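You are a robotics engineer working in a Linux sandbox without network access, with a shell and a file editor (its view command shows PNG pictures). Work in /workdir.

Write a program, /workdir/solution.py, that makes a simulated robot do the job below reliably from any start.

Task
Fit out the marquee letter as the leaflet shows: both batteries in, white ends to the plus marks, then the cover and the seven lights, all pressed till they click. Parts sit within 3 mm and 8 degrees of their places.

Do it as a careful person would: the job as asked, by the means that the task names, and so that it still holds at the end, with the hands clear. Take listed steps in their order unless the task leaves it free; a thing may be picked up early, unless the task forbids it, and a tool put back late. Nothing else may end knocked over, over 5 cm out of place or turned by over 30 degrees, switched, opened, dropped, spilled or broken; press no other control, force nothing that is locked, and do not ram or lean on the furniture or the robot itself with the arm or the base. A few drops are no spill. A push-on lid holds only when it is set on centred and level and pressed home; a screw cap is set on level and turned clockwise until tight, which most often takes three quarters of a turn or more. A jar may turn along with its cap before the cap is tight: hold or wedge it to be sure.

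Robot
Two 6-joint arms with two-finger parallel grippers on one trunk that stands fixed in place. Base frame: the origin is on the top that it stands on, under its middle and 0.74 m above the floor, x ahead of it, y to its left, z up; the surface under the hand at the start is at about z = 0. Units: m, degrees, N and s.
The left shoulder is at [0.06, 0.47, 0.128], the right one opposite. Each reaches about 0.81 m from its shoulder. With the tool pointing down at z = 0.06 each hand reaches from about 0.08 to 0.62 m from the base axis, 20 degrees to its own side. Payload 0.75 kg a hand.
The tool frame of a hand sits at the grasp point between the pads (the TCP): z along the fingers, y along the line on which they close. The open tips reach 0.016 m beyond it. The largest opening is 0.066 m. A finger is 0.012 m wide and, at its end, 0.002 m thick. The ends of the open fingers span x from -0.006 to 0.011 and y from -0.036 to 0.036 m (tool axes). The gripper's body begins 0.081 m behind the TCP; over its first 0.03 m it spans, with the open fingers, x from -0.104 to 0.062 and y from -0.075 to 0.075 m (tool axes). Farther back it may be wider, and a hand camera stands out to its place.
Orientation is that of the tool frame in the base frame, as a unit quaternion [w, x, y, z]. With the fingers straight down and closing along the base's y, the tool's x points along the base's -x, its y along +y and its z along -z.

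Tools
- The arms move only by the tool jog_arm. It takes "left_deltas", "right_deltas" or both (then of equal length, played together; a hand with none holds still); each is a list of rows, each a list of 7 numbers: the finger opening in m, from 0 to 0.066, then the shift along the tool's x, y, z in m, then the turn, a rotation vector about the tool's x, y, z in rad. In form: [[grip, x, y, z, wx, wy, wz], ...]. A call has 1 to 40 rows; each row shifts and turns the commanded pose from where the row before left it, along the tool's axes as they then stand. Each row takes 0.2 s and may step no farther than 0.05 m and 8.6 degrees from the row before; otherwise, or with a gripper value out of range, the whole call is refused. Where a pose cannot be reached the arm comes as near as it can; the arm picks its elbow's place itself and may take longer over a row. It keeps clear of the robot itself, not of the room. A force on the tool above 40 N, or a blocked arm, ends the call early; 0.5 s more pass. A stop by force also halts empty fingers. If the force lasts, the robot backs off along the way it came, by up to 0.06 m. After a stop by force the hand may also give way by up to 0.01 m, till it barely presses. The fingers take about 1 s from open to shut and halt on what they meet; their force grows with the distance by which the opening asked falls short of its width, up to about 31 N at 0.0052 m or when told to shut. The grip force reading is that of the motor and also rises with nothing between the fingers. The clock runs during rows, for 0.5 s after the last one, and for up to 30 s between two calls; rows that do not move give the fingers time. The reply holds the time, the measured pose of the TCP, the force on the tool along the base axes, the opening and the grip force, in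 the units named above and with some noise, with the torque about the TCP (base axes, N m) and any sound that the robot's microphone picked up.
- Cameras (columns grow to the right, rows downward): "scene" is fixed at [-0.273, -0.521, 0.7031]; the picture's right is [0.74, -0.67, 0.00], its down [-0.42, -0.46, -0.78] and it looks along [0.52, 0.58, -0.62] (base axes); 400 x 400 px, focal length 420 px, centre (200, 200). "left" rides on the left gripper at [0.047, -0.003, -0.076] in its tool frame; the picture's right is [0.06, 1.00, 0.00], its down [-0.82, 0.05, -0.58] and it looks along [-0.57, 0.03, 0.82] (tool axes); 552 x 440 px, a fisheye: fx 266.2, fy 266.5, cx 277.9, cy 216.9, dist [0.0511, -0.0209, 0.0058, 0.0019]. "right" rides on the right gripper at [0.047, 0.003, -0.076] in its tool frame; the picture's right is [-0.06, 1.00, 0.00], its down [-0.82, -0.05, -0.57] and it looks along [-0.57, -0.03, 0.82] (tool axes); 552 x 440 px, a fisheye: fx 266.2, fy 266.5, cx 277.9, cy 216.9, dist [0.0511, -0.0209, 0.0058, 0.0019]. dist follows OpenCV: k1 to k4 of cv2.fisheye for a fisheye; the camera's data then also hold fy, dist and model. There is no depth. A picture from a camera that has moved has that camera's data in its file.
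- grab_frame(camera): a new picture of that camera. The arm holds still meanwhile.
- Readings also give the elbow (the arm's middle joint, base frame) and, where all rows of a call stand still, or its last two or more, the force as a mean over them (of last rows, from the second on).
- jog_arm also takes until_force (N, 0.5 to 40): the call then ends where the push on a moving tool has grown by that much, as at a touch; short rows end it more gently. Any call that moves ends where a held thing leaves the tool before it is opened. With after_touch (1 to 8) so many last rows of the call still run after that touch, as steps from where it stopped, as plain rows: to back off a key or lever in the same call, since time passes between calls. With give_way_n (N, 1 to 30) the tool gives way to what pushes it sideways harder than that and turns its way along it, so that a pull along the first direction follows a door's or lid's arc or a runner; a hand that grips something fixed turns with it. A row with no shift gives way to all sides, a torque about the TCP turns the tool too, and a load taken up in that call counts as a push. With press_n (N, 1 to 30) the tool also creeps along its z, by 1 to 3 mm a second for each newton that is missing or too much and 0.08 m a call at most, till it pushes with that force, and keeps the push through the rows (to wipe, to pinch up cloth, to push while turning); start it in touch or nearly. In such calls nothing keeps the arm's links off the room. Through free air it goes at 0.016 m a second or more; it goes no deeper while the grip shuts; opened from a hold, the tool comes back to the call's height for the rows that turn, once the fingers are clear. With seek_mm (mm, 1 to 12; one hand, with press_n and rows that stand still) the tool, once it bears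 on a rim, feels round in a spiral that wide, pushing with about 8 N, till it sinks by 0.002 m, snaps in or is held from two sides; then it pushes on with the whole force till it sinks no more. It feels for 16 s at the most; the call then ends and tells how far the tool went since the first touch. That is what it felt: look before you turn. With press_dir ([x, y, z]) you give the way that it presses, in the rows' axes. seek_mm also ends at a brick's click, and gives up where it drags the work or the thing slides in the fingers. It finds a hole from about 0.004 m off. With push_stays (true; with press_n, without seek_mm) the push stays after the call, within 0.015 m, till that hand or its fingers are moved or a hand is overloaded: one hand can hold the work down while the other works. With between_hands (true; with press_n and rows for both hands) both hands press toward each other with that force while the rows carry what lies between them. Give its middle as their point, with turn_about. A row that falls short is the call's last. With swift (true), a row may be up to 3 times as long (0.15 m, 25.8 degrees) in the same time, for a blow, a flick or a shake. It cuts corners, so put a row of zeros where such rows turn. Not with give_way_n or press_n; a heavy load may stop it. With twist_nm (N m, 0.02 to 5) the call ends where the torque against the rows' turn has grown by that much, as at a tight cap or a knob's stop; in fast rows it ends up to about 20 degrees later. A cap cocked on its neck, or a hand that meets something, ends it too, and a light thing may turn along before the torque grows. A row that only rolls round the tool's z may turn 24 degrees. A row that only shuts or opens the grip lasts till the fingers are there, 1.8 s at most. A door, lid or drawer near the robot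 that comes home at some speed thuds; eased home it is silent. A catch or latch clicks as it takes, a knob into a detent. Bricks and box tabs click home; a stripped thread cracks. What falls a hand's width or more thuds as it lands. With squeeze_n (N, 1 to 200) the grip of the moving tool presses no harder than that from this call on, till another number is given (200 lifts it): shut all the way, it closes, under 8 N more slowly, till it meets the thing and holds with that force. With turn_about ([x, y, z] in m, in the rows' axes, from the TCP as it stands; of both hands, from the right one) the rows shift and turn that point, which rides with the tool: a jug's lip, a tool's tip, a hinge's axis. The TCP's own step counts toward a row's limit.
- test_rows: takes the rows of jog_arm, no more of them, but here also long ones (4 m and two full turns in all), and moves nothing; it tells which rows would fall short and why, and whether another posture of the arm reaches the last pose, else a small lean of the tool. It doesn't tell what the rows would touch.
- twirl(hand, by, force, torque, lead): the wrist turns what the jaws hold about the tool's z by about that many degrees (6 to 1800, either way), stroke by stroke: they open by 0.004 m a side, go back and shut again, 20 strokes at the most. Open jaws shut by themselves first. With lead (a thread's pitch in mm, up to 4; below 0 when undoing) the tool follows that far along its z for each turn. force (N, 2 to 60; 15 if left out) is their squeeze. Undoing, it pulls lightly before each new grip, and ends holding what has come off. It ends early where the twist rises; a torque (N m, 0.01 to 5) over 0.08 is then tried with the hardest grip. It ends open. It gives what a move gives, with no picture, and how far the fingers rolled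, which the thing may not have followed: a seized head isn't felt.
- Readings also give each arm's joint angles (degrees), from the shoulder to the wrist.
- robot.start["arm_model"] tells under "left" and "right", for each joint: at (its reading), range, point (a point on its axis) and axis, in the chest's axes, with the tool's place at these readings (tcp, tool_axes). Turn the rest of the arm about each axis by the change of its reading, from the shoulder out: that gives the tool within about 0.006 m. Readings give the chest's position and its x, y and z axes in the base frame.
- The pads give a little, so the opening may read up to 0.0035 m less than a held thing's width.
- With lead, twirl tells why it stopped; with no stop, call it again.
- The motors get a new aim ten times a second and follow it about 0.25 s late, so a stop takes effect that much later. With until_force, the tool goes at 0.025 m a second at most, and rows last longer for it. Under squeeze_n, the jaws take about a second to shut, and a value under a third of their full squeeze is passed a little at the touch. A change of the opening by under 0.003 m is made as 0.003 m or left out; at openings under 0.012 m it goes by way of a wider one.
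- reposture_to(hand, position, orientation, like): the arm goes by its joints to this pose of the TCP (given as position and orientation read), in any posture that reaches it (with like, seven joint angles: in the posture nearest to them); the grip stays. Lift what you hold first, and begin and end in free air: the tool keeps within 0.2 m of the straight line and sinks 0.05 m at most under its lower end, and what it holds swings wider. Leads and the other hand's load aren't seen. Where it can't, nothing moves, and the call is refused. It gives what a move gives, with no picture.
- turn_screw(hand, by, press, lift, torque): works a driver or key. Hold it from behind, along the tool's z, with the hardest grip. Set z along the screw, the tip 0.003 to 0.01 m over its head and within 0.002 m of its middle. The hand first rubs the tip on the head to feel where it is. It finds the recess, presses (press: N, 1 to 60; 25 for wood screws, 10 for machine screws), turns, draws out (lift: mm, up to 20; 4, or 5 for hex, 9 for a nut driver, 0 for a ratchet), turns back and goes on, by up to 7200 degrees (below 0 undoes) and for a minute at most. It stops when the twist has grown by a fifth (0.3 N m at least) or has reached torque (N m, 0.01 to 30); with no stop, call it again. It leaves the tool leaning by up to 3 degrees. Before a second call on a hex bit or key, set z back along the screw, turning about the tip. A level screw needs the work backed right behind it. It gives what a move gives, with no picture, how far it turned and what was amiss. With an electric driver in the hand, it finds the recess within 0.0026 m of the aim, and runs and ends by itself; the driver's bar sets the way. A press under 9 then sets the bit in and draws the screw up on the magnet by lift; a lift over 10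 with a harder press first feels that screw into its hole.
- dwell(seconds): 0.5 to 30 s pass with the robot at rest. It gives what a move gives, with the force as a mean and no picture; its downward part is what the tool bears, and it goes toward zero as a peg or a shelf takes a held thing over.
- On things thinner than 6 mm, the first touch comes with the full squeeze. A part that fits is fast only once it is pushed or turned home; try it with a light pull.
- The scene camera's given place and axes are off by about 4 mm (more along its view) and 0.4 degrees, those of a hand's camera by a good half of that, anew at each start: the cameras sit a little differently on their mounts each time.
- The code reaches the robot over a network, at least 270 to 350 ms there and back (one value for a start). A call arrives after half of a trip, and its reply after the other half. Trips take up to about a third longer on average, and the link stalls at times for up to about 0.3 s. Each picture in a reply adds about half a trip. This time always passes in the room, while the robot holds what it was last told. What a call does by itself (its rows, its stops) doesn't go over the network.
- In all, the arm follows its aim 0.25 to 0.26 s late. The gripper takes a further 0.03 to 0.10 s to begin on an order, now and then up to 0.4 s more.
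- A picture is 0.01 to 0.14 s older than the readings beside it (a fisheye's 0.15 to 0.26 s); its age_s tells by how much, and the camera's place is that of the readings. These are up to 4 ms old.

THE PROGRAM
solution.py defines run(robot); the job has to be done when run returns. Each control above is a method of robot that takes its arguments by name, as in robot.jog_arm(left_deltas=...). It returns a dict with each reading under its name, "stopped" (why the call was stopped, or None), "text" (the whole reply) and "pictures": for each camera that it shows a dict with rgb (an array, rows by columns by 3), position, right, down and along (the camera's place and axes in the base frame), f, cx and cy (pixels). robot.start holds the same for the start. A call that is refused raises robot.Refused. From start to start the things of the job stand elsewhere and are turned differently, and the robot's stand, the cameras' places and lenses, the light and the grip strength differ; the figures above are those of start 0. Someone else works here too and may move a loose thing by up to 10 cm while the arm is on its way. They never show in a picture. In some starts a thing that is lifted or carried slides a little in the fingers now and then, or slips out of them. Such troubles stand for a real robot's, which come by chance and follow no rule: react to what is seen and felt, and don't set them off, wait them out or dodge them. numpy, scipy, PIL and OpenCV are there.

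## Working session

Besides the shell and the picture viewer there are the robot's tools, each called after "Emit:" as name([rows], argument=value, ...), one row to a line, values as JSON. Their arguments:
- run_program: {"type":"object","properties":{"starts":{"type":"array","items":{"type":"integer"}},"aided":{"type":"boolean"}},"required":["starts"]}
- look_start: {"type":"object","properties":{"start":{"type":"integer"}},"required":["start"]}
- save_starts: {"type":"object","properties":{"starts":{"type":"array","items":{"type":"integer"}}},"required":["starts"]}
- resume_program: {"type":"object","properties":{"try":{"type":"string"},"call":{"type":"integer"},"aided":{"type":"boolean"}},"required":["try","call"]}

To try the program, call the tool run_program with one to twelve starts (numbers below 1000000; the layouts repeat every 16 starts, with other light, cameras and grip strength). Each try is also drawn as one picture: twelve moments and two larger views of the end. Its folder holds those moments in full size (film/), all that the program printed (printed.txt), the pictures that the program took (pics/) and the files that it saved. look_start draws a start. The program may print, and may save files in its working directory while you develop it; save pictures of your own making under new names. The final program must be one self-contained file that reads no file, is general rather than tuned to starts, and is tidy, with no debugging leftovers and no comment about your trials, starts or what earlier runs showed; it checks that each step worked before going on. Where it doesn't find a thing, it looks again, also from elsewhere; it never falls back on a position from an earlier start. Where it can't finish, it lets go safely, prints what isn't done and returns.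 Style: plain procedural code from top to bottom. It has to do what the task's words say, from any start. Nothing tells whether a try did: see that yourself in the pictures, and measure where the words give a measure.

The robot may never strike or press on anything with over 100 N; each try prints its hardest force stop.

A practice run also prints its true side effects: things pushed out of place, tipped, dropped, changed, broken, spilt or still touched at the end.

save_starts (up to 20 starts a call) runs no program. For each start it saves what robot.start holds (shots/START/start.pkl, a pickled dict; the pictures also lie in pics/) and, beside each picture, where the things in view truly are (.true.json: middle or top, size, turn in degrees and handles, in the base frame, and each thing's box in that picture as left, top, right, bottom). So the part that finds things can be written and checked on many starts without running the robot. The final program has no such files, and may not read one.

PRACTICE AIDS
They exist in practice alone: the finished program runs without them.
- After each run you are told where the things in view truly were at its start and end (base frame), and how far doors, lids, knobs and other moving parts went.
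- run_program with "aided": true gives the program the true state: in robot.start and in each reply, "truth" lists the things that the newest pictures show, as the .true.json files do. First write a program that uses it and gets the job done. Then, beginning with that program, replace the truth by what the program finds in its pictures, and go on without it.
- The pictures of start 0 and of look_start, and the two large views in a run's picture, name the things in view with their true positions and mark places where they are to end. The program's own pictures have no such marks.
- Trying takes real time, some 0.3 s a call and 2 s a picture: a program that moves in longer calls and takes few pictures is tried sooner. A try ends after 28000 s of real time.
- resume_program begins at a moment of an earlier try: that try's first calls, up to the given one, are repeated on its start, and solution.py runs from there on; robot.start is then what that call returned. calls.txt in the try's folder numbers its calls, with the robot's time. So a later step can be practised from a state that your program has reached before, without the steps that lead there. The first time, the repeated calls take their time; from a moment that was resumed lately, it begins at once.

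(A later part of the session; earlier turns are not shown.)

```bash
cd /workdir && ls src dev && wc -l src/* && grep -n "def pose_of_rod" -A70 src/*.py
```

```text
dev:
__pycache__
a.py
ba.pkl
ba.py
build.py
e1.py
e2.py
e3.py
e4.py
e5.py
ed.py
err.py
harness.py
kin.py
lag.py
lag2.py
lag3.py
lag4.py
lag5.py
lag6.py
lag7.py
lag8.py
lint.py
off.py
self.pkl
self.py
sum.py
t_aim.py
t_cover.py
t_ctl.py
t_find.py
t_hand.py
t_plan.py
t_reg.py
t_shape.py
t_truth.py
use.sh
vis.py
x0.py
x1.py
x2.py
x3.py
x4.py
x5.py
x6.py
x7.py
x8.py
x9.py
xd.py

src:
00_head.py
10_base.py
20_letter.py
30_parts.py
40_room.py
50_find.py
60_plan.py
70_handle.py
80_run.py
    5 src/00_head.py
  327 src/10_base.py
  207 src/20_letter.py
  133 src/30_parts.py
  208 src/40_room.py
  272 src/50_find.py
  178 src/60_plan.py
  231 src/70_handle.py
  122 src/80_run.py
 1683 total
src/50_find.py:113:def pose_of_rod(kind, anchor, shots):
src/50_find.py-114-    """The frame of a light or battery whose coloured body is at the anchor, and how well it fits."""
src/50_find.py-115-    if kind != "battery" and (standing_in(anchor, RACK_HOLES, 0.023) is not None
src/50_find.py-116-                              or standing_in(anchor, [socket[1:] for socket in SOCKETS], SOCKET_TOP) is not None):
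src/50_find.py-117-        frame, _ = fit_part(kind, pose(anchor, UPRIGHT), shots, np.r_[[0.006] * 3, [0.001] * 3], only=kind)
src/50_find.py-118-        return fit_part(kind, frame, shots, np.r_[[0.006] * 3, [0.001] * 3], (2,), only=kind)
src/50_find.py-119-    usual = 0.0 if kind == "battery" else LIGHT_SLOPE
src/50_find.py-120-    slopes, headings = (a.ravel() for a in np.meshgrid(usual + rad([0, 15, -15, 30, -30, 48]), rad(np.arange(0, 360, 8))))
src/50_find.py-121-    directions = np.c_[np.cos(slopes) * np.cos(headings), np.cos(slopes) * np.sin(headings), np.sin(slopes)]
src/50_find.py-122-    scores = heading_scores(kind, anchor, directions, shots) - 0.25 * abs(slopes - usual)
src/50_find.py-123-    likeliest = directions[scores.argmax()]
src/50_find.py-124-    frame, quality = None, -1.0
src/50_find.py-125-    for direction in (likeliest, directions[np.argmax(scores - 9 * (directions @ likeliest > 0.85))], Z):
src/50_find.py-126-        if quality < 0.8:
src/50_find.py-127-            guess = pose(anchor + direction * (CELL_HALF - CELL_BAND) / 2 * (kind == "battery"), swing(Z, direction))
src/50_find.py-128-            fit = fit_part(kind, guess, shots, LOOSELY, (4, 2.5, 2))
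src/50_find.py-129-            if fit[1] > quality + 0.08:
src/50_find.py-130-                frame, quality = fit
src/50_find.py-131-    return frame, quality
src/50_find.py-132-
src/50_find.py-133-
src/50_find.py-134-def best_shots(views, point, count, size=0.012):
src/50_find.py-135-    """The views that show the point nearest and without the fingers in the way."""
src/50_find.py-136-    shots = [(view, true_camera(view)) for view in views]
src/50_find.py-137-    ring = point + size * np.array([X, -X, Y, -Y, 0 * X])
src/50_find.py-138-    shots = [(view, camera) for view, camera in shots if hidden(view, project(view, camera, ring)).mean() < 0.3]
src/50_find.py-139-    return sorted(shots, key=lambda shot: norm(shot[1][:3, 3] - point) / max(0.1, unit(shot[1][:3, 3] - point)[2]))[:count]
src/50_find.py-140-
src/50_find.py-141-
src/50_find.py-142-def find_rods(kind, views):
src/50_find.py-143-    found = []
src/50_find.py-144-    for anchor, group in gather([line for view in views for line in blobs(view, kind)]):
src/50_find.py-145-        shots = best_shots([line.view for line in group], anchor, 4)
src/50_find.py-146-        if shots and len(group) >= 0.3 * len(best_shots(views, anchor, 6)):
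src/50_find.py-147-            frame, quality = pose_of_rod(kind, anchor, shots)
src/50_find.py-148-            if quality > 0.4 and -0.002 < frame[2, 3] < 0.08:
src/50_find.py-149-                found.append(SimpleNamespace(kind=kind, frame=frame, merit=quality * min(len(group), 3)))
src/50_find.py-150-    return found
src/50_find.py-151-
src/50_find.py-152-
src/50_find.py-153-def grey_map(views, cells):
src/50_find.py-154-    """From 0 to 1, how much each cell has the cover's colour: that of the table, but darker."""
src/50_find.py-155-    local = place(inverse(S.letter), cells)
src/50_find.py-156-    bare = in_work_area(cells) & ((abs(local[..., 1]) > 0.31) | (local[..., 0] < -0.145))
src/50_find.py-157-    total, weight = np.zeros(cells.shape), np.full(cells.shape[:2], 0.01)
src/50_find.py-158-    for view in views:
src/50_find.py-159-        rgb, seen = colours_at(view, cells)
src/50_find.py-160-        eye = true_camera(view)[:3, 3]
src/50_find.py-161-        if (seen & bare).any():
src/50_find.py-162-            near = seen * eye[2] ** 4 / norm(cells - eye, axis=-1) ** 8
src/50_find.py-163-            total, weight = total + 140 * rgb / np.median(rgb[seen & bare], 0) * near[..., None], weight + near
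src/50_find.py-164-    likeness = channel(total / weight[..., None], "dark", np.array([83.0, 82.0, 83.0]))
src/50_find.py-165-    return (np.clip((likeness + 23) / 17, 0, 1) * (weight > 1)).astype(np.float32)
src/50_find.py-166-
src/50_find.py-167-
src/50_find.py-168-def fit_cover(guess, shots):
src/50_find.py-169-    """The cover's frame near a level guess, and how well it fits; it may lean on something."""
src/50_find.py-170-    frame, quality = None, -1.0
src/50_find.py-171-    for tilt in (0 * X, X, -X, Y, -Y):
src/50_find.py-172-        if quality < 0.8:
src/50_find.py-173-            rough, _ = fit_part("cover", guess @ pose(axes=turn(tilt * 0.3)), shots, np.r_[0.006, 0.006, 0.01, 0.1, 0.1, 0.2], (12, 8))
src/50_find.py-174-            fit = fit_part("cover", rough, shots, np.r_[[0.004] * 3, 0.05, 0.05, 0.1])
src/50_find.py-175-            if fit[1] > quality + 0.05:
src/50_find.py-176-                frame, quality = fit
src/50_find.py-177-    return frame, quality
src/50_find.py-178-
src/50_find.py-179-
src/50_find.py-180-def find_cover(views):
src/50_find.py-181-    """The grey plate of the cover's size on the table or the board, else on the letter."""
src/50_find.py-182-    cell = 0.002
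src/50_find.py-183-    u, v = (np.indices((61, 61)) - 30) * cell
```

```bash
cd /workdir && cat src/00_head.py src/10_base.py
```

```text
"""Fit out the marquee letter: two batteries, their cover and seven lights, each pressed till it snaps.

The hand cameras first see the letter from many postures, which gives its place and the arms' errors.
Each part is then found by its colour and outline, gripped, measured in the fingers and pushed home.
"""
import re
from itertools import product
from types import SimpleNamespace

import cv2
import numpy as np
from scipy.ndimage import gaussian_filter1d, map_coordinates
from scipy.spatial.transform import Rotation

rad = np.radians
norm = np.linalg.norm
X, Y, Z = np.eye(3)
HANDS = ("left", "right")
LIGHTS = ("blue", "green", "yellow")
NAMES = {"battery": "battery", "cover": "cover", "blue": "blue light", "green": "green light", "yellow": "yellow light"}
S = SimpleNamespace()


class Trouble(Exception):
    """A step did not work; the caller may try it again."""


# ---------------------------------------------------------------- poses (4 x 4 matrices)

def turn(vector):
    return cv2.Rodrigues(np.asarray(vector, float))[0]


def turn_of(matrix):
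    return Rotation.from_matrix(matrix[:3, :3]).as_rotvec()


def pose(position=(0, 0, 0), axes=np.eye(3)):
    result = np.eye(4)
    result[:3, :3], result[:3, 3] = axes, position
    return result


def inverse(frame):
    return pose(-frame[:3, :3].T @ frame[:3, 3], frame[:3, :3].T)


def place(frame, points):
    return np.asarray(points) @ frame[:3, :3].T + frame[:3, 3]


def shifted(frame, offset):
    return pose(frame[:3, 3] + offset, frame[:3, :3])


def nudged(frame, step):
    """The frame shifted by step[:3] and turned about its own origin by step[3:]."""
    return pose(frame[:3, 3] + step[:3], turn(step[3:]) @ frame[:3, :3])


def difference(goal, frame):
    return np.r_[goal[:3, 3] - frame[:3, 3], turn_of(goal[:3, :3] @ frame[:3, :3].T)]


def unit(vector):
    return vector / (norm(vector, axis=-1, keepdims=True) + 1e-12)


def swing(start, end):
    """The least turn that takes one direction to another."""
    axis = np.cross(start, end)
    return turn(unit(axis) * np.arctan2(norm(axis), start @ end))


def downward(yaw, pitch=0.0, roll=0.0):
    """Tool axes with the fingers down, in degrees; a positive pitch lowers the camera's side."""
    return turn(Z * rad(yaw)) @ np.diag([-1.0, 1.0, -1.0]) @ turn(-Y * rad(pitch)) @ turn(X * rad(roll))


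# ---------------------------------------------------------------- the arms' kinematics

UPPER_ARM, FOREARM, HAND_LENGTH, ELBOW_OFFSET = 0.3059, 0.3, 0.1998, rad(11.23)
JOINT_LOW = rad([-170, -98, 24, -135, 14, -168])
JOINT_HIGH = rad([170, 66, 172, 135, 120, 168])
JOINT_PLAY = rad([0.4, 0.7, 0.55, 0.05, 0.1, 0.05])
JOINT_STIFFNESS = np.array([45.0, 230.0, 200.0, 25.0, 35.0, 10.0])
CAMERA = np.array([0.047, 0.0, -0.076])
WIDEST = 0.066


def chain(hand, q):
    """The tool's pose, and a point and a direction for each joint's axis."""
    waist = turn(Z * q[0])
    shoulder = S.shoulder[hand]
    elbow = shoulder + waist @ turn(Y * (q[1] + ELBOW_OFFSET))[:, 2] * UPPER_ARM
    fore = waist @ turn(Y * (q[1] + q[2])) @ turn(Z * q[3])
    wrist = elbow + fore[:, 2] * FOREARM
    axes = fore @ turn(Y * q[4]) @ turn(Z * q[5])
    points = np.array([shoulder, shoulder, elbow, wrist, wrist, wrist])
    directions = np.array([Z, waist[:, 1], waist[:, 1], fore[:, 2], fore[:, 1], axes[:, 2]])
    return pose(wrist + axes[:, 2] * HAND_LENGTH, axes), points, directions


def joints(hand, tool):
    """Joint angles for one tool pose or a stack of them; out of reach, the arm is stretched."""
    wrist = tool[..., :3, 3] - tool[..., :3, 2] * HAND_LENGTH - S.shoulder[hand]
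    reach = np.clip(norm(wrist, axis=-1), 0.02, UPPER_ARM + FOREARM - 1e-6)
    waist = np.arctan2(wrist[..., 1], wrist[..., 0])
    lean = np.arctan2(np.hypot(wrist[..., 0], wrist[..., 1]), wrist[..., 2])
    upper = lean - np.arccos((UPPER_ARM ** 2 + reach ** 2 - FOREARM ** 2) / (2 * UPPER_ARM * reach))
    fore = lean + np.arccos((FOREARM ** 2 + reach ** 2 - UPPER_ARM ** 2) / (2 * FOREARM * reach))
    frame = Rotation.from_euler("ZY", np.stack([waist, fore], -1)).as_matrix()
    m = np.swapaxes(frame, -1, -2) @ tool[..., :3, :3]
    return np.stack([waist, upper - ELBOW_OFFSET, fore - upper + ELBOW_OFFSET,
                     np.arctan2(m[..., 1, 2], m[..., 0, 2]), np.arccos(np.clip(m[..., 2, 2], -1, 1)),
                     np.arctan2(m[..., 2, 1], -m[..., 2, 0])], -1)


def joint_margin(q):
    return np.minimum(q - JOINT_LOW, JOINT_HIGH - q).min(-1)


def read_pose(hand):
    w, x, y, z = S.reply[hand + "_orientation"]
    return pose(S.reply[hand + "_position"], Rotation.from_quat([x, y, z, w]).as_matrix())


# ---------------------------------------------------------------- where the hands truly are
# Each arm has 19 errors: the shift and tilt of its foot, the zero of each joint, the sag of
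# shoulder and elbow, and the shift and turn of its camera on the mount.

ARM_SPREAD = np.r_[[0.005] * 3, rad([0.7, 0.7, 1.5, 1.5, 1.5, 3, 3, 3, 0.4, 0.4]), [0.002] * 3, rad([0.25] * 3)]


def error_axes(hand, reading):
    """Point, direction and share of each turning error of the arm, from its foot outward."""
    _, points, directions = chain(hand, joints(hand, reading))
    levers = norm((reading[:3, 3] - reading[:3, 2] * 0.1 - points[1:3])[:, :2], axis=1) / 0.3 - 1
    foot = S.shoulder[hand]
    return [(3, foot, X, 1), (4, foot, Y, 1), (5, foot, Z, 1),
            (6, points[1], directions[1], 1), (11, points[1], directions[1], levers[0]),
            (7, points[2], directions[2], 1), (12, points[2], directions[2], levers[1]),
            (8, points[3], directions[3], 1), (9, points[4], directions[4], 1), (10, points[5], directions[5], 1)]


def distortion(hand, reading):
    """The rigid motion that takes the hand from where it is read to where it is."""
    errors = S.errors[hand]
    motion = pose(errors[:3])
    for index, point, direction, share in error_axes(hand, reading):
        axes = turn(direction * errors[index] * share)
        motion = motion @ pose(point - axes @ point, axes)
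    return motion


def true_pose(hand):
    reading = read_pose(hand)
    return distortion(hand, reading) @ reading


def reading_for(hand, goal):
    reading = goal
    for _ in range(4):
        reading = inverse(distortion(hand, reading)) @ goal
    return reading


def true_camera(view):
    errors = S.errors[view.hand]
    return distortion(view.hand, view.reading) @ view.read_camera @ pose(errors[13:16], turn(errors[16:]))


def true_tool(view):
    return distortion(view.hand, view.reading) @ view.reading


def calibrate():
    """Fit the letter's pose and both arms' errors to all the sightings of the letter."""
    count = len(ARM_SPREAD)
    spread = np.r_[1.0, 1.0, 1.0, ARM_SPREAD, ARM_SPREAD]
    for _ in range(4):
        normal = np.diag(spread ** -2.0)
        pull = -normal @ np.r_[0, 0, 0, S.errors["left"], S.errors["right"]]
        for view in S.sightings:
            camera = true_camera(view)
            eye, first = camera[:3, 3], 3 + count * HANDS.index(view.hand)
            slopes = np.zeros((6, len(spread)))
            slopes[:2, :2] = -np.eye(2)
            slopes[:, 2] = -np.r_[np.cross(Z, eye - S.letter[:3, 3]), Z]
            slopes[:3, first:first + 3] = np.eye(3)
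            for index, point, direction, share in error_axes(view.hand, view.reading):
                slopes[:, first + index] = np.r_[np.cross(direction, eye - point), direction] * share
            slopes[:3, first + 13:first + 16] = slopes[3:, first + 16:first + 19] = camera[:3, :3]
            miss = difference(S.letter @ view.seen_from, camera)
            weight = view.certainty / (1 + miss @ view.certainty @ miss / max(30.0, 3e4 / len(S.sightings) ** 3))
            normal += slopes.T @ weight @ slopes
            pull += slopes.T @ weight @ miss
        step = np.linalg.solve(normal, pull)
        S.letter = nudged(S.letter, np.r_[step[:2], 0, 0, 0, step[2]])
        S.errors = {"left": S.errors["left"] + step[3:3 + count], "right": S.errors["right"] + step[3 + count:]}


# ---------------------------------------------------------------- moving

def other_hand(hand):
    return HANDS[hand == "left"]


def listen(reply):
    """Keep the sounds of parts that go home or come out again."""
    for line in reply["text"].splitlines():
        if line.startswith("heard"):
            S.sounds += re.findall("snap|pop", line)
    return reply


def jog(hand, steps, **options):
    rows = [[float(v) for v in (S.opening[hand], *step[:3, 3], *turn_of(step))] for step in steps]
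    S.reply = listen(S.robot.jog_arm(**{hand + "_deltas": rows}, **options))
    note_reply()  #dev
    return S.reply["stopped"]


def check_grip(hand, stopped):
    """After a stop or a change in the fingers' opening, see whether they still hold their part."""
    part = S.held
    if part and part.hand == hand and (stopped or S.reply[hand + "_gripper_width"] < part.grip - 0.003):
        jog(hand, [np.eye(4)] * 4)
        part.grip = S.reply[hand + "_gripper_width"]
        if part.grip < 0.003:
            S.held = None
            raise Trouble("the %s slipped out of the fingers" % NAMES[part.kind])


def play(hand, readings, rest=2, **options):
    """Shift the hand's aim as from each reading to the next, then hold still for some rows; tells of a stop."""
    for before, after in zip(readings, readings[1:]):
        S.slack[hand] = np.clip(S.slack[hand] + joints(hand, after) - joints(hand, before), -JOINT_PLAY, JOINT_PLAY)
    steps = [inverse(a) @ b for a, b in zip(readings, readings[1:])] + [np.eye(4)] * rest
    for first in range(0, len(steps), 40):
        stopped = jog(hand, steps[first:first + 40], **options)
        check_grip(hand, stopped)
        if stopped:
            return True
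    return False


def straight(start, end, stride=0.015):
    step = difference(end, start)
    count = int(max(norm(step[:3]) / stride, norm(step[3:]) / 0.13)) + 1
    return [nudged(start, step * i / count) for i in range(count + 1)]


def steer(hand, start, end):
    """Shift the hand's aim as from one set of joint angles to another nearby."""
    return play(hand, straight(chain(hand, start)[0], chain(hand, end)[0]))


def through_play(hand, turns):
    """The angles by which the joints' aims must first cross their play before the joints turn this way."""
    return np.sign(turns) * np.maximum(0.8 * JOINT_PLAY - np.sign(turns) * S.slack[hand], 0) * (abs(turns) > rad(0.06))


def back_off(hand, away):
    """Leave in a straight line."""
    start = read_pose(hand)
    path = straight(start, reading_for(hand, shifted(true_pose(hand), away)), 0.01)
    lead = through_play(hand, joints(hand, path[1]) - joints(hand, start))
    play(hand, straight(start, chain(hand, joints(hand, start) + lead)[0])
         + [chain(hand, joints(hand, frame) + lead)[0] for frame in path[1:]], rest=3)


def creep(hand, miss, tip):
    """Make good a small shift of a point of the tool and a small turn, sparing the joints that stick."""
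    start, slack = joints(hand, read_pose(hand)), S.slack[hand]
    tool, points, directions = chain(hand, start)
    slopes = np.c_[np.cross(directions, place(tool, tip) - points), directions].T
    turns = np.linalg.solve(slopes, np.r_[0, 0, miss[2], 0, 0, 0])
    weighted = slopes.T / np.r_[0.0005, 0.0005, 0.001, rad([1, 1, 1])] ** 2
    turns += np.linalg.solve(weighted @ slopes + np.diag(rad([1, 1, 1, 3, 3, 3]) ** -2), weighted @ (miss - slopes @ turns))
    turns += through_play(hand, turns)
    if steer(hand, start, start + turns):
        raise Trouble("the %s hand met something" % hand)
    S.slack[hand] = np.clip(slack + turns - (joints(hand, read_pose(hand)) - start), -JOINT_PLAY, JOINT_PLAY)


def approach(hand, goal, away, tip=np.zeros(3)):
    """Bring a point of the tool to where the goal has it, in ever shorter steps, unless it touches something first.

    Gives what is left to go.
    """
    for step, share in enumerate((0.75, 0.5, 0.3, 0.16, 0.07) + (0,) * 10):
        tool = true_pose(hand)
        left = place(goal, tip) - place(tool, tip)
        touches = step > 0 and S.reply[hand + "_contact_force"][2] > 10
        if touches or (step > 5 and norm(left * [1, 1, 0.5]) < 0.0009 + 0.0001 * max(0, step - 9)):
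            break
        creep(hand, np.r_[left + away * share, difference(goal, tool)[3:]], tip)
    left = place(goal, tip) - place(true_pose(hand), tip)
    note('approach', step, fmt(-left, 1000), 'a%.1f' % np.degrees(norm(difference(goal, true_pose(hand))[3:])))  #dev
    return left


def springs(hand):
    """How far each joint's aim must lead for each newton of downward push, and the hand's stiffness that way."""
    tool, points, directions = chain(hand, joints(hand, read_pose(hand)))
    torques = -np.cross(directions, tool[:3, 3] - points)[:, 2]
    return torques / JOINT_STIFFNESS, 1 / (torques ** 2 / JOINT_STIFFNESS).sum()


def push_down(hand, depth):
    """Push straight down by about this depth, harder step by step, till it snaps or jams; then stop pushing."""
    sounds, step, start = len(S.sounds), 0.0025, read_pose(hand)
    aim, wanted, force, gone = joints(hand, start), 0.0, 0.0, 0.0
    aim -= through_play(hand, joints(hand, shifted(start, -Z * step)) - aim)
    trace = []  #dev
    while "snap" not in S.sounds[sounds:] and force < (22 if gone > 0.3 * depth else 9) and gone < depth + 0.005:
        lead, stiffness = springs(hand)
        force, wanted = max(0.0, wanted - gone) * stiffness, wanted + step
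        last, aim = aim, joints(hand, shifted(start, -Z * (gone + step))) + lead * force
        if steer(hand, last, aim):
            raise Trouble("the %s hand was stopped in a push" % hand)
        gone = start[2, 3] - read_pose(hand)[2, 3]
        trace.append('%.1f:%.0f' % ((depth - gone) * 1000, S.reply[hand + '_contact_force'][2]))  #dev
    note('push', ' '.join(trace), 'side', fmt((read_pose(hand) - start)[:2, 3], 1000), S.sounds[sounds:])  #dev
    steer(hand, aim, joints(hand, shifted(start, -Z * gone)) - springs(hand)[0])


def set_fingers(hand, opening):
    S.opening[hand] = opening
    play(hand, [], rest=4)
    return S.reply[hand + "_gripper_width"]
```

```bash
cd /workdir && cat src/20_letter.py src/30_parts.py
```

```text
# ---------------------------------------------------------------- pictures

def project(view, camera, points):
    local = (points - camera[:3, 3]) @ camera[:3, :3]
    off_axis = np.hypot(local[..., 0], local[..., 1]) + 1e-12
    angle = np.arctan2(off_axis, local[..., 2])
    radius = angle * np.polyval(view.lens, angle ** 2)
    return local[..., :2] * (radius / off_axis)[..., None] * view.focal + view.centre


def rays(view, camera, pixels):
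    flat = (pixels - view.centre) / view.focal
    radius = angle = norm(flat, axis=-1, keepdims=True)
    for _ in range(6):
        angle = radius / np.polyval(view.lens, angle ** 2)
    return np.concatenate([unit(flat) * np.sin(angle), np.cos(angle)], -1) @ camera[:3, :3].T


def sample(image, pixels, outside=0.0):
    if image.ndim == 3:
        return np.stack([sample(image[..., i], pixels, outside) for i in range(image.shape[2])], -1)
    return map_coordinates(image, [pixels[..., 1], pixels[..., 0]], np.float32, order=1, cval=outside)


def hidden(view, pixels):
    return sample(view.blind, pixels, 1.0) > 0


def channel(rgb, name, tone=None):
    """A grey value in which things of the named colour stand out; white and dark may be given as a tone."""
    if name == "dark":
        ratios = np.log((rgb + 8) / (tone + 8))
        brighter = ratios.mean(-1, keepdims=True)
        return -70 * np.sqrt(0.003 + np.maximum(brighter[..., 0], 0) ** 2 + 25 * ((ratios - brighter) ** 2).sum(-1))
    if name == "white" and tone is not None:
        grey = (rgb - tone).mean(-1, keepdims=True)
        return -np.sqrt(16 + grey[..., 0] ** 2 + 3 * ((rgb - tone - grey) ** 2).sum(-1))
    if name == "white":
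        return rgb.min(-1)
    return rgb @ np.array({"red": (1, -0.5, -0.5), "pale": (0, 0.5, 0.5), "yellow": (0, 1, -1), "green": (-0.6, 1, -0.4),
                           "blue": (-0.5, -0.5, 1), "battery": (0.5, -1, 0.5)}[name], np.float32)


def blind_spots(view):
    """The pixels that show the hand's own fingers, or nothing."""
    rows, columns = np.indices(view.rgb.shape[:2])
    blind = (np.hypot(columns - view.centre[0], rows - view.centre[1]) > 288).astype(np.uint8)
    camera = inverse(true_tool(view)) @ true_camera(view)
    for side in (-1, 1):
        for near, far in zip(FINGER, FINGER[1:]):
            corners = [(x, side * (view.width / 2 + y), z) for z, low, high, thick in (near, far)
                       for x in np.linspace(low, high, 4) for y in np.linspace(0, thick, 4)]
            outline = cv2.convexHull(project(view, camera, np.array(corners)).round().astype(np.int32))
            cv2.fillConvexPoly(blind, outline, 1)
    return cv2.dilate(blind, np.ones((7, 7), np.uint8))


def read_camera(picture):
    axes = Rotation.from_matrix(np.array([picture["right"], picture["down"], picture["along"]]).T).as_matrix()
    return pose(picture["position"], axes)


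def look(hand):
    picture = listen(S.robot.grab_frame(camera=hand))["pictures"][hand]
    view = SimpleNamespace(hand=hand, reading=read_camera(picture) @ inverse(S.mount[hand]), read_camera=read_camera(picture),
                           width=S.reply[hand + "_gripper_width"], rgb=np.asarray(picture["rgb"], np.uint8),
                           lens=np.r_[np.asarray(picture["dist"])[::-1], 1.0],
                           focal=np.array([picture["f"], picture["fy"]]), centre=np.array([picture["cx"], picture["cy"]]))
    view.blind = blind_spots(view)
    return view


def find_edges(view, colour, pixels, normals, reach, least, tone=None):
    """Along each normal, the offset in pixels at which the colour rises most steeply."""
    offsets = np.arange(-reach - 2, reach + 2.01, 0.5)
    line = pixels[:, None] + normals[:, None] * offsets[:, None]
    beside = (-3, -1.5, 0, 1.5, 3) if colour == "dark" else (0,)
    rgb = np.mean([sample(view.rgb, line + normals[:, None, ::-1] * [-step, step]) for step in beside], 0)
    rise = 2 * gaussian_filter1d(channel(rgb, colour, tone), 1.5, axis=1, order=1)
    unseen = hidden(view, line)
    rise[unseen] = 0
    rows, best = np.arange(len(pixels)), np.argmax(rise[:, 4:-4], 1) + 4
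    before, peak, after = (rise[rows, best + i] for i in (-1, 0, 1))
    found = (peak > least) & (peak >= before) & (peak >= after)
    found &= ~(unseen[rows, best - 2] | unseen[rows, best + 2] | unseen[:, len(offsets) // 2])
    return offsets[best] + np.clip(0.25 * (before - after) / (before - 2 * peak + after - 1e-9), -0.5, 0.5), found


def image_normals(view, camera, points, inward, tangents):
    pixels = project(view, camera, points)
    along = unit(project(view, camera, points + tangents * 1e-4) - pixels)
    normals = along[:, ::-1] * [-1, 1]
    side = ((project(view, camera, points + inward * 1e-4) - pixels) * normals).sum(1)
    return pixels, normals * np.sign(side)[:, None]


# ---------------------------------------------------------------- the letter

# A finger's sections: place along the tool's z, extent along x, thickness.
FINGER = [(0.016, -0.0045, 0.0075, 0.002), (-0.03, -0.01, 0.015, 0.021), (-0.055, -0.016, 0.031, 0.05),
          (-0.081, -0.016, 0.031, 0.05)]

# In the letter's frame: origin on the table under its middle, x from the battery box to the H's top.
BOARD_TOP, FACE_TOP, SOCKET_TOP, BOX_TOP = 0.011, 0.035, 0.045, 0.0565
FACE = np.array([(-0.049, -0.076), (0.117, -0.076), (0.117, -0.03), (0.056, -0.03), (0.056, 0.03), (0.117, 0.03),
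                 (0.117, 0.076), (-0.049, 0.076), (-0.049, 0.03), (0.012, 0.03), (0.012, -0.03), (-0.049, -0.03)])
PLINTH = np.array([(-0.117, -0.092), (-0.049, -0.092), (-0.049, 0.092), (-0.117, 0.092)])
BOX_X = -0.0822
SOCKETS = [("blue", 0.034, 0.0), ("green", 0.034, 0.053), ("green", 0.034, -0.053), ("yellow", 0.094, 0.053),
           ("yellow", -0.026, 0.053), ("yellow", 0.094, -0.053), ("yellow", -0.026, -0.053)]


def border(corners, height, gap=0.005):
    """Points along a polygon that runs anticlockwise, and the inward direction at each."""
    points, inward = [], []
    for a, b in zip(corners, np.roll(corners, -1, 0)):
        length, along = norm(b - a), unit(b - a)
        for distance in np.linspace(0.003, length - 0.003, max(2, int(length / gap))):
            points.append([*(a + along * distance), height])
            inward.append([-along[1], along[0], 0])
    return np.array(points), np.array(inward)


def letter_edges(eye, fine):
    """The letter's edges that show well from the eye: points, inward directions, and which are red."""
    points, inward = border(FACE, FACE_TOP)
    keep = points[:, 0] > -0.044
    parts = [(points[keep], inward[keep], True)]
    if fine:
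        points, inward = border(PLINTH, FACE_TOP)
        keep = (abs(points[:, 1]) > 0.045) & ((unit(eye - points) * inward).sum(1) > 0.05)
        parts.append((points[keep], inward[keep], False))
        angles = np.arange(12) * np.pi / 6
        outward = np.c_[np.cos(angles), np.sin(angles), 0 * angles]
        for job in S.jobs:
            if job.kind in LIGHTS and not job.done:
                parts.append(([*job.spot[:2, 3], SOCKET_TOP] + outward * 0.0039, outward, False))
    return (np.vstack([part[0] for part in parts]), np.vstack([part[1] for part in parts]),
            np.concatenate([[part[2]] * len(part[0]) for part in parts]).astype(bool))


def sight_letter(view, camera, reaches=(12, 7, 4, 3, 2)):
    """Fit the camera's pose to the letter's edges and keep it as a sighting, if it fits well."""
    for reach in reaches:
        points, inward, is_red = letter_edges(place(inverse(S.letter), camera[:3, 3]), reach < 4)
        points, inward = place(S.letter, points), inward @ S.letter[:3, :3].T
        pixels, normals = image_normals(view, camera, points, inward, np.cross(inward, Z))
        offsets, found = np.where(is_red, find_edges(view, "red", pixels, normals, reach, 9),
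                                  find_edges(view, "pale", pixels, normals, reach, 9))
        targets = pixels + normals * offsets[:, None]
        for iteration in range(4):
            now = project(view, camera, points)
            miss = ((targets - now) * normals).sum(1)
            slopes = np.stack([((project(view, nudged(camera, e * 1e-5), points) - now) * normals).sum(1) / 1e-5
                               for e in np.eye(6)], 1)
            scale = max(0.4, reach / 4 / (1 + iteration))
            weights = found / (scale ** 2 + miss ** 2)
            normal = slopes.T @ (slopes * weights[:, None])
            damping = np.diag(np.r_[[0.002] * 3, [0.05] * 3] ** -2.0) * (10 if reach > 10 else 0.01)
            camera = nudged(camera, np.linalg.solve(normal + damping, slopes.T @ (weights * miss)))
    fits = (found > 0) & (abs(miss) < 0.6)
    if fits.sum() < max(70, 0.55 * (~hidden(view, pixels)).sum()):
        return False
    doubt = np.linalg.inv(normal / 2 + damping) + np.diag(np.r_[[0.0002] * 3, rad([0.04] * 3)] ** 2)
    S.sightings.append(SimpleNamespace(hand=view.hand, reading=view.reading, read_camera=view.read_camera,
                                       seen_from=inverse(S.letter) @ camera, certainty=np.linalg.inv(doubt)))
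    calibrate()
    return True


def table_cells(cell):
    """Points all over the table: rows run along x, columns along y."""
    return np.stack(np.meshgrid(np.arange(-0.1, 0.62, cell), np.arange(-0.56, 0.56, cell), [0.0], indexing="ij"), -1)[:, :, 0]


def colours_at(view, points):
    """The colours that the picture has at the points, and which of them it shows."""
    pixels = project(view, true_camera(view), points)
    return sample(view.rgb, pixels), ~hidden(view, pixels)


def spot_letter(view):
    """The letter's rough pose: the best match of its red face, with the paler end as the plinth."""
    cell, size = 0.003, 101
    cells = table_cells(cell)
    rgb, seen = colours_at(view, cells + Z * FACE_TOP)
    red = ((channel(rgb, "red") > 0.5 * rgb[..., 0] + 8) & seen).astype(np.float32)
    best, guess = 0.5, None
    for yaw in rad(np.arange(0, 180, 4)):
        face = np.zeros((size, size), np.float32)
        corners = (FACE @ turn(Z * yaw)[:2, :2].T / cell + size // 2).round().astype(np.int32)
        cv2.fillPoly(face, [corners[:, ::-1].copy()], 1.0)
        score = cv2.filter2D(red, -1, 2 * face - cv2.dilate(face, np.ones((11, 11)))) / face.sum()
        where = np.unravel_index(score.argmax(), score.shape)
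        if score[where] > best:
            best, guess = score[where], pose(cells[where], turn(Z * yaw))
    if guess is None:
        return None
    guesses = [guess, guess @ pose(X * 2 * SOCKETS[0][1], turn(Z * np.pi))]
    strip = np.array([(x, y, FACE_TOP) for x in np.linspace(-0.066, -0.054, 4) for y in np.linspace(-0.084, 0.084, 40) if abs(y) > 0.044])
    rgb, seen = colours_at(view, np.array([place(frame, strip) for frame in guesses]))
    if seen.sum(1).min() < 20:
        return None
    ends = [np.median(channel(rgb[i][seen[i]], "white")) for i in range(2)]
    return guesses[np.argmax(ends)] if max(ends) > 1.2 * min(ends) else None


# ---------------------------------------------------------------- the parts
# A light's frame is at the globe's middle with z along the stem, a battery's at its middle with z to
# the white end, the cover's at the middle of the plate's top with z up and x along the handle.

GLOBE, COLLAR, COLLAR_END, STEM, STEM_END, STEM_TIP = 0.0105, 0.007, 0.0175, 0.004, 0.0275, 0.0022
LIGHT_SLOPE = rad(-12.5)
CELL, CELL_HALF, CELL_BAND = 0.007, 0.0245, 0.0105
PLATE, PLATE_TOP, HANDLE, HANDLE_TOP = np.array([0.034, 0.029]), 0.007, np.array([0.015, 0.006]), 0.012


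def arc(middle, radius, first, second, angles):
    """Points on a circle, with the inward direction and the tangent at each."""
    outward = np.cos(angles)[:, None] * first + np.sin(angles)[:, None] * second
    return middle + radius * outward, -outward, np.cross(np.cross(first, second), outward)


def ball_outline(middle, radius, eye, angles):
    """A ball's outline as seen from the eye; angle 0 is on the side to which z points."""
    sight, share = unit(eye - middle), radius / norm(eye - middle)
    side = unit(np.cross(sight, Z))
    return arc(middle + sight * radius * share, radius * np.sqrt(1 - share ** 2), np.cross(side, sight), side, angles)


def rod_outline(radius, stations, eye):
    """The two flanks of a rod along z, as seen from the eye."""
    toward = unit(eye * [1, 1, 0])
    grazing = np.arccos(min(1.0, radius / (norm(eye[:2]) + 1e-9)))
    points, inward, _ = arc(0, radius, toward, np.cross(Z, toward), np.repeat([-grazing, grazing], len(stations)))
    return points + np.tile(stations, 2)[:, None] * Z, inward, np.tile(Z, (len(points), 1))


def rim_outline(radius, station, facing, eye, angles):
    """The rim of a rod's end that faces along z (1) or against it (-1), where it bounds the rod."""
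    near = unit(eye * [1, 1, 0]) * (-1 if (eye[2] - station) * facing > 0 else 1)
    points, _, tangents = arc(station * Z, radius, near, np.cross(Z, near), angles)
    return points, np.tile(-facing * Z, (len(points), 1)), tangents


def chosen(outline, keep):
    return tuple(array[keep] for array in outline)


def behind_ball(points, middle, radius, eye):
    sight = unit(points - eye)
    return norm(np.cross(middle - eye, sight), axis=-1) < radius


def light_outline(kind, eye):
    globe = ball_outline(np.zeros(3), GLOBE - 0.0003, eye, rad(np.arange(0, 360, 10)))
    if unit(eye)[2] > -0.55:
        globe = chosen(globe, ~behind_ball(globe[0], Z * 0.009, COLLAR * 1.15, eye)
                       & ~(behind_ball(globe[0], Z * 0.019, COLLAR * 1.15, eye)))
    white = [rod_outline(COLLAR, np.linspace(0.0105, COLLAR_END - 0.001, 6), eye),
             rim_outline(COLLAR, COLLAR_END, 1, eye, rad([-58, -48, 48, 58]))]
    tip = [rod_outline(STEM, np.linspace(COLLAR_END + 0.0015, STEM_END - 0.0035, 4), eye),
           rim_outline(STEM_TIP, STEM_END, 1, eye, rad(np.arange(-36, 37, 18)))]
    white += [chosen(part, ~behind_ball(part[0], Z * (COLLAR_END - 0.006), COLLAR, eye)) for part in tip]
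    white = [chosen(part, ~behind_ball(part[0], np.zeros(3), GLOBE + 0.0007, eye)) for part in white]
    return [(kind, globe)] + [("white", part) for part in white]


def battery_outline(kind, eye):
    angles = rad(np.arange(-50, 51, 20))
    near = unit(eye * [1, 1, 0])
    band = arc(CELL_BAND * Z, CELL, near, np.cross(Z, near), angles)
    return [(kind, rod_outline(CELL, np.linspace(-CELL_HALF + 0.002, CELL_BAND - 0.002, 14), eye)),
            (kind, rim_outline(CELL, -CELL_HALF, -1, eye, angles)),
            (kind, (band[0], np.tile(-Z, (len(angles), 1)), band[2])),
            ("white", rod_outline(CELL, np.linspace(CELL_BAND + 0.002, CELL_HALF - 0.002, 6), eye))]


def rectangle(half):
    return half * np.array([(-1, -1), (1, -1), (1, 1), (-1, 1)])


def cover_outline(kind, eye):
    points, inward = border(rectangle(PLATE), 0.0, 0.003)
    points[((eye - points) * inward).sum(1) < 0, 2] = -0.0015
    return [("dark", (points, inward, np.cross(inward, Z)))]


def outline(kind, eye):
    return {"battery": battery_outline, "cover": cover_outline}.get(kind, light_outline)(kind, eye)


def outline_length(kind, frame, view, camera):
    """How many points of the part's outline the picture would show."""
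    points = np.vstack([edge[0] for _, edge in outline(kind, place(inverse(frame), camera[:3, 3]))])
    return (~hidden(view, project(view, camera, place(frame, points)))).sum()


def tone_of(kind, frame, view, camera):
    """The colour that the cover, or another part's white end, has in this picture."""
    if kind == "cover":
        pixels = project(view, camera, place(frame, border(rectangle(PLATE - 0.009), 0.0)[0]))
    else:
        pixels = project(view, camera, place(frame, np.linspace(0.013, 0.022 if kind == "battery" else 0.024, 7)[:, None] * Z))
    shown = ~hidden(view, pixels)
    return np.median(sample(view.rgb, pixels[shown] if shown.any() else pixels), 0)


def fit_part(kind, frame, shots, spread, reaches=(6, 4, 2.5, 2), only=None, shaded=False):
    """Fit a part's frame to its outline in the shots, each a view and its camera's pose.

    The spread tells how far the frame may be off. Gives the frame and the share of edges that fit.
    """
    guess, blur, prior = frame, 0.0, np.diag(np.r_[spread, 0.3] ** -2.0)
    for reach in reaches:
        edges, expected = [], 0
        for view, camera in shots:
            tone = tone_of(kind, frame, view, camera) if shaded or kind == "cover" else None
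            for name, (points, inward, tangents) in outline(kind, place(inverse(frame), camera[:3, 3])):
                if len(points) and only in (None, name):
                    axes = frame[:3, :3].T
                    pixels, normals = image_normals(view, camera, place(frame, points), inward @ axes, tangents @ axes)
                    offsets, found = find_edges(view, name, pixels, normals, reach, 3.5, tone)
                    expected += (~hidden(view, pixels)).sum()
                    edges.append((view, camera, points[found], normals[found], (pixels + normals * offsets[:, None])[found]))

        def misses(trial):
            return np.concatenate([((targets - project(view, camera, place(trial, points))) * normals).sum(1)
                                   for view, camera, points, normals, targets in edges]) - blur

        for iteration in range(3):
            miss = misses(frame)
            slopes = np.stack([(miss - misses(nudged(frame, e * 1e-5))) / 1e-5 for e in np.eye(6)] + [np.ones_like(miss)], 1)
            weights = 0.3 / (max(0.5, reach / 3 / (1 + iteration)) ** 2 + miss ** 2)
            step = np.linalg.solve(slopes.T @ (slopes * weights[:, None]) + prior,
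                                   slopes.T @ (weights * miss) + prior @ np.r_[difference(guess, frame), -blur])
            frame, blur = nudged(frame, step[:6]), blur + step[6]
    return frame, (abs(misses(frame)) < 0.9).sum() / max(expected, 20)
```

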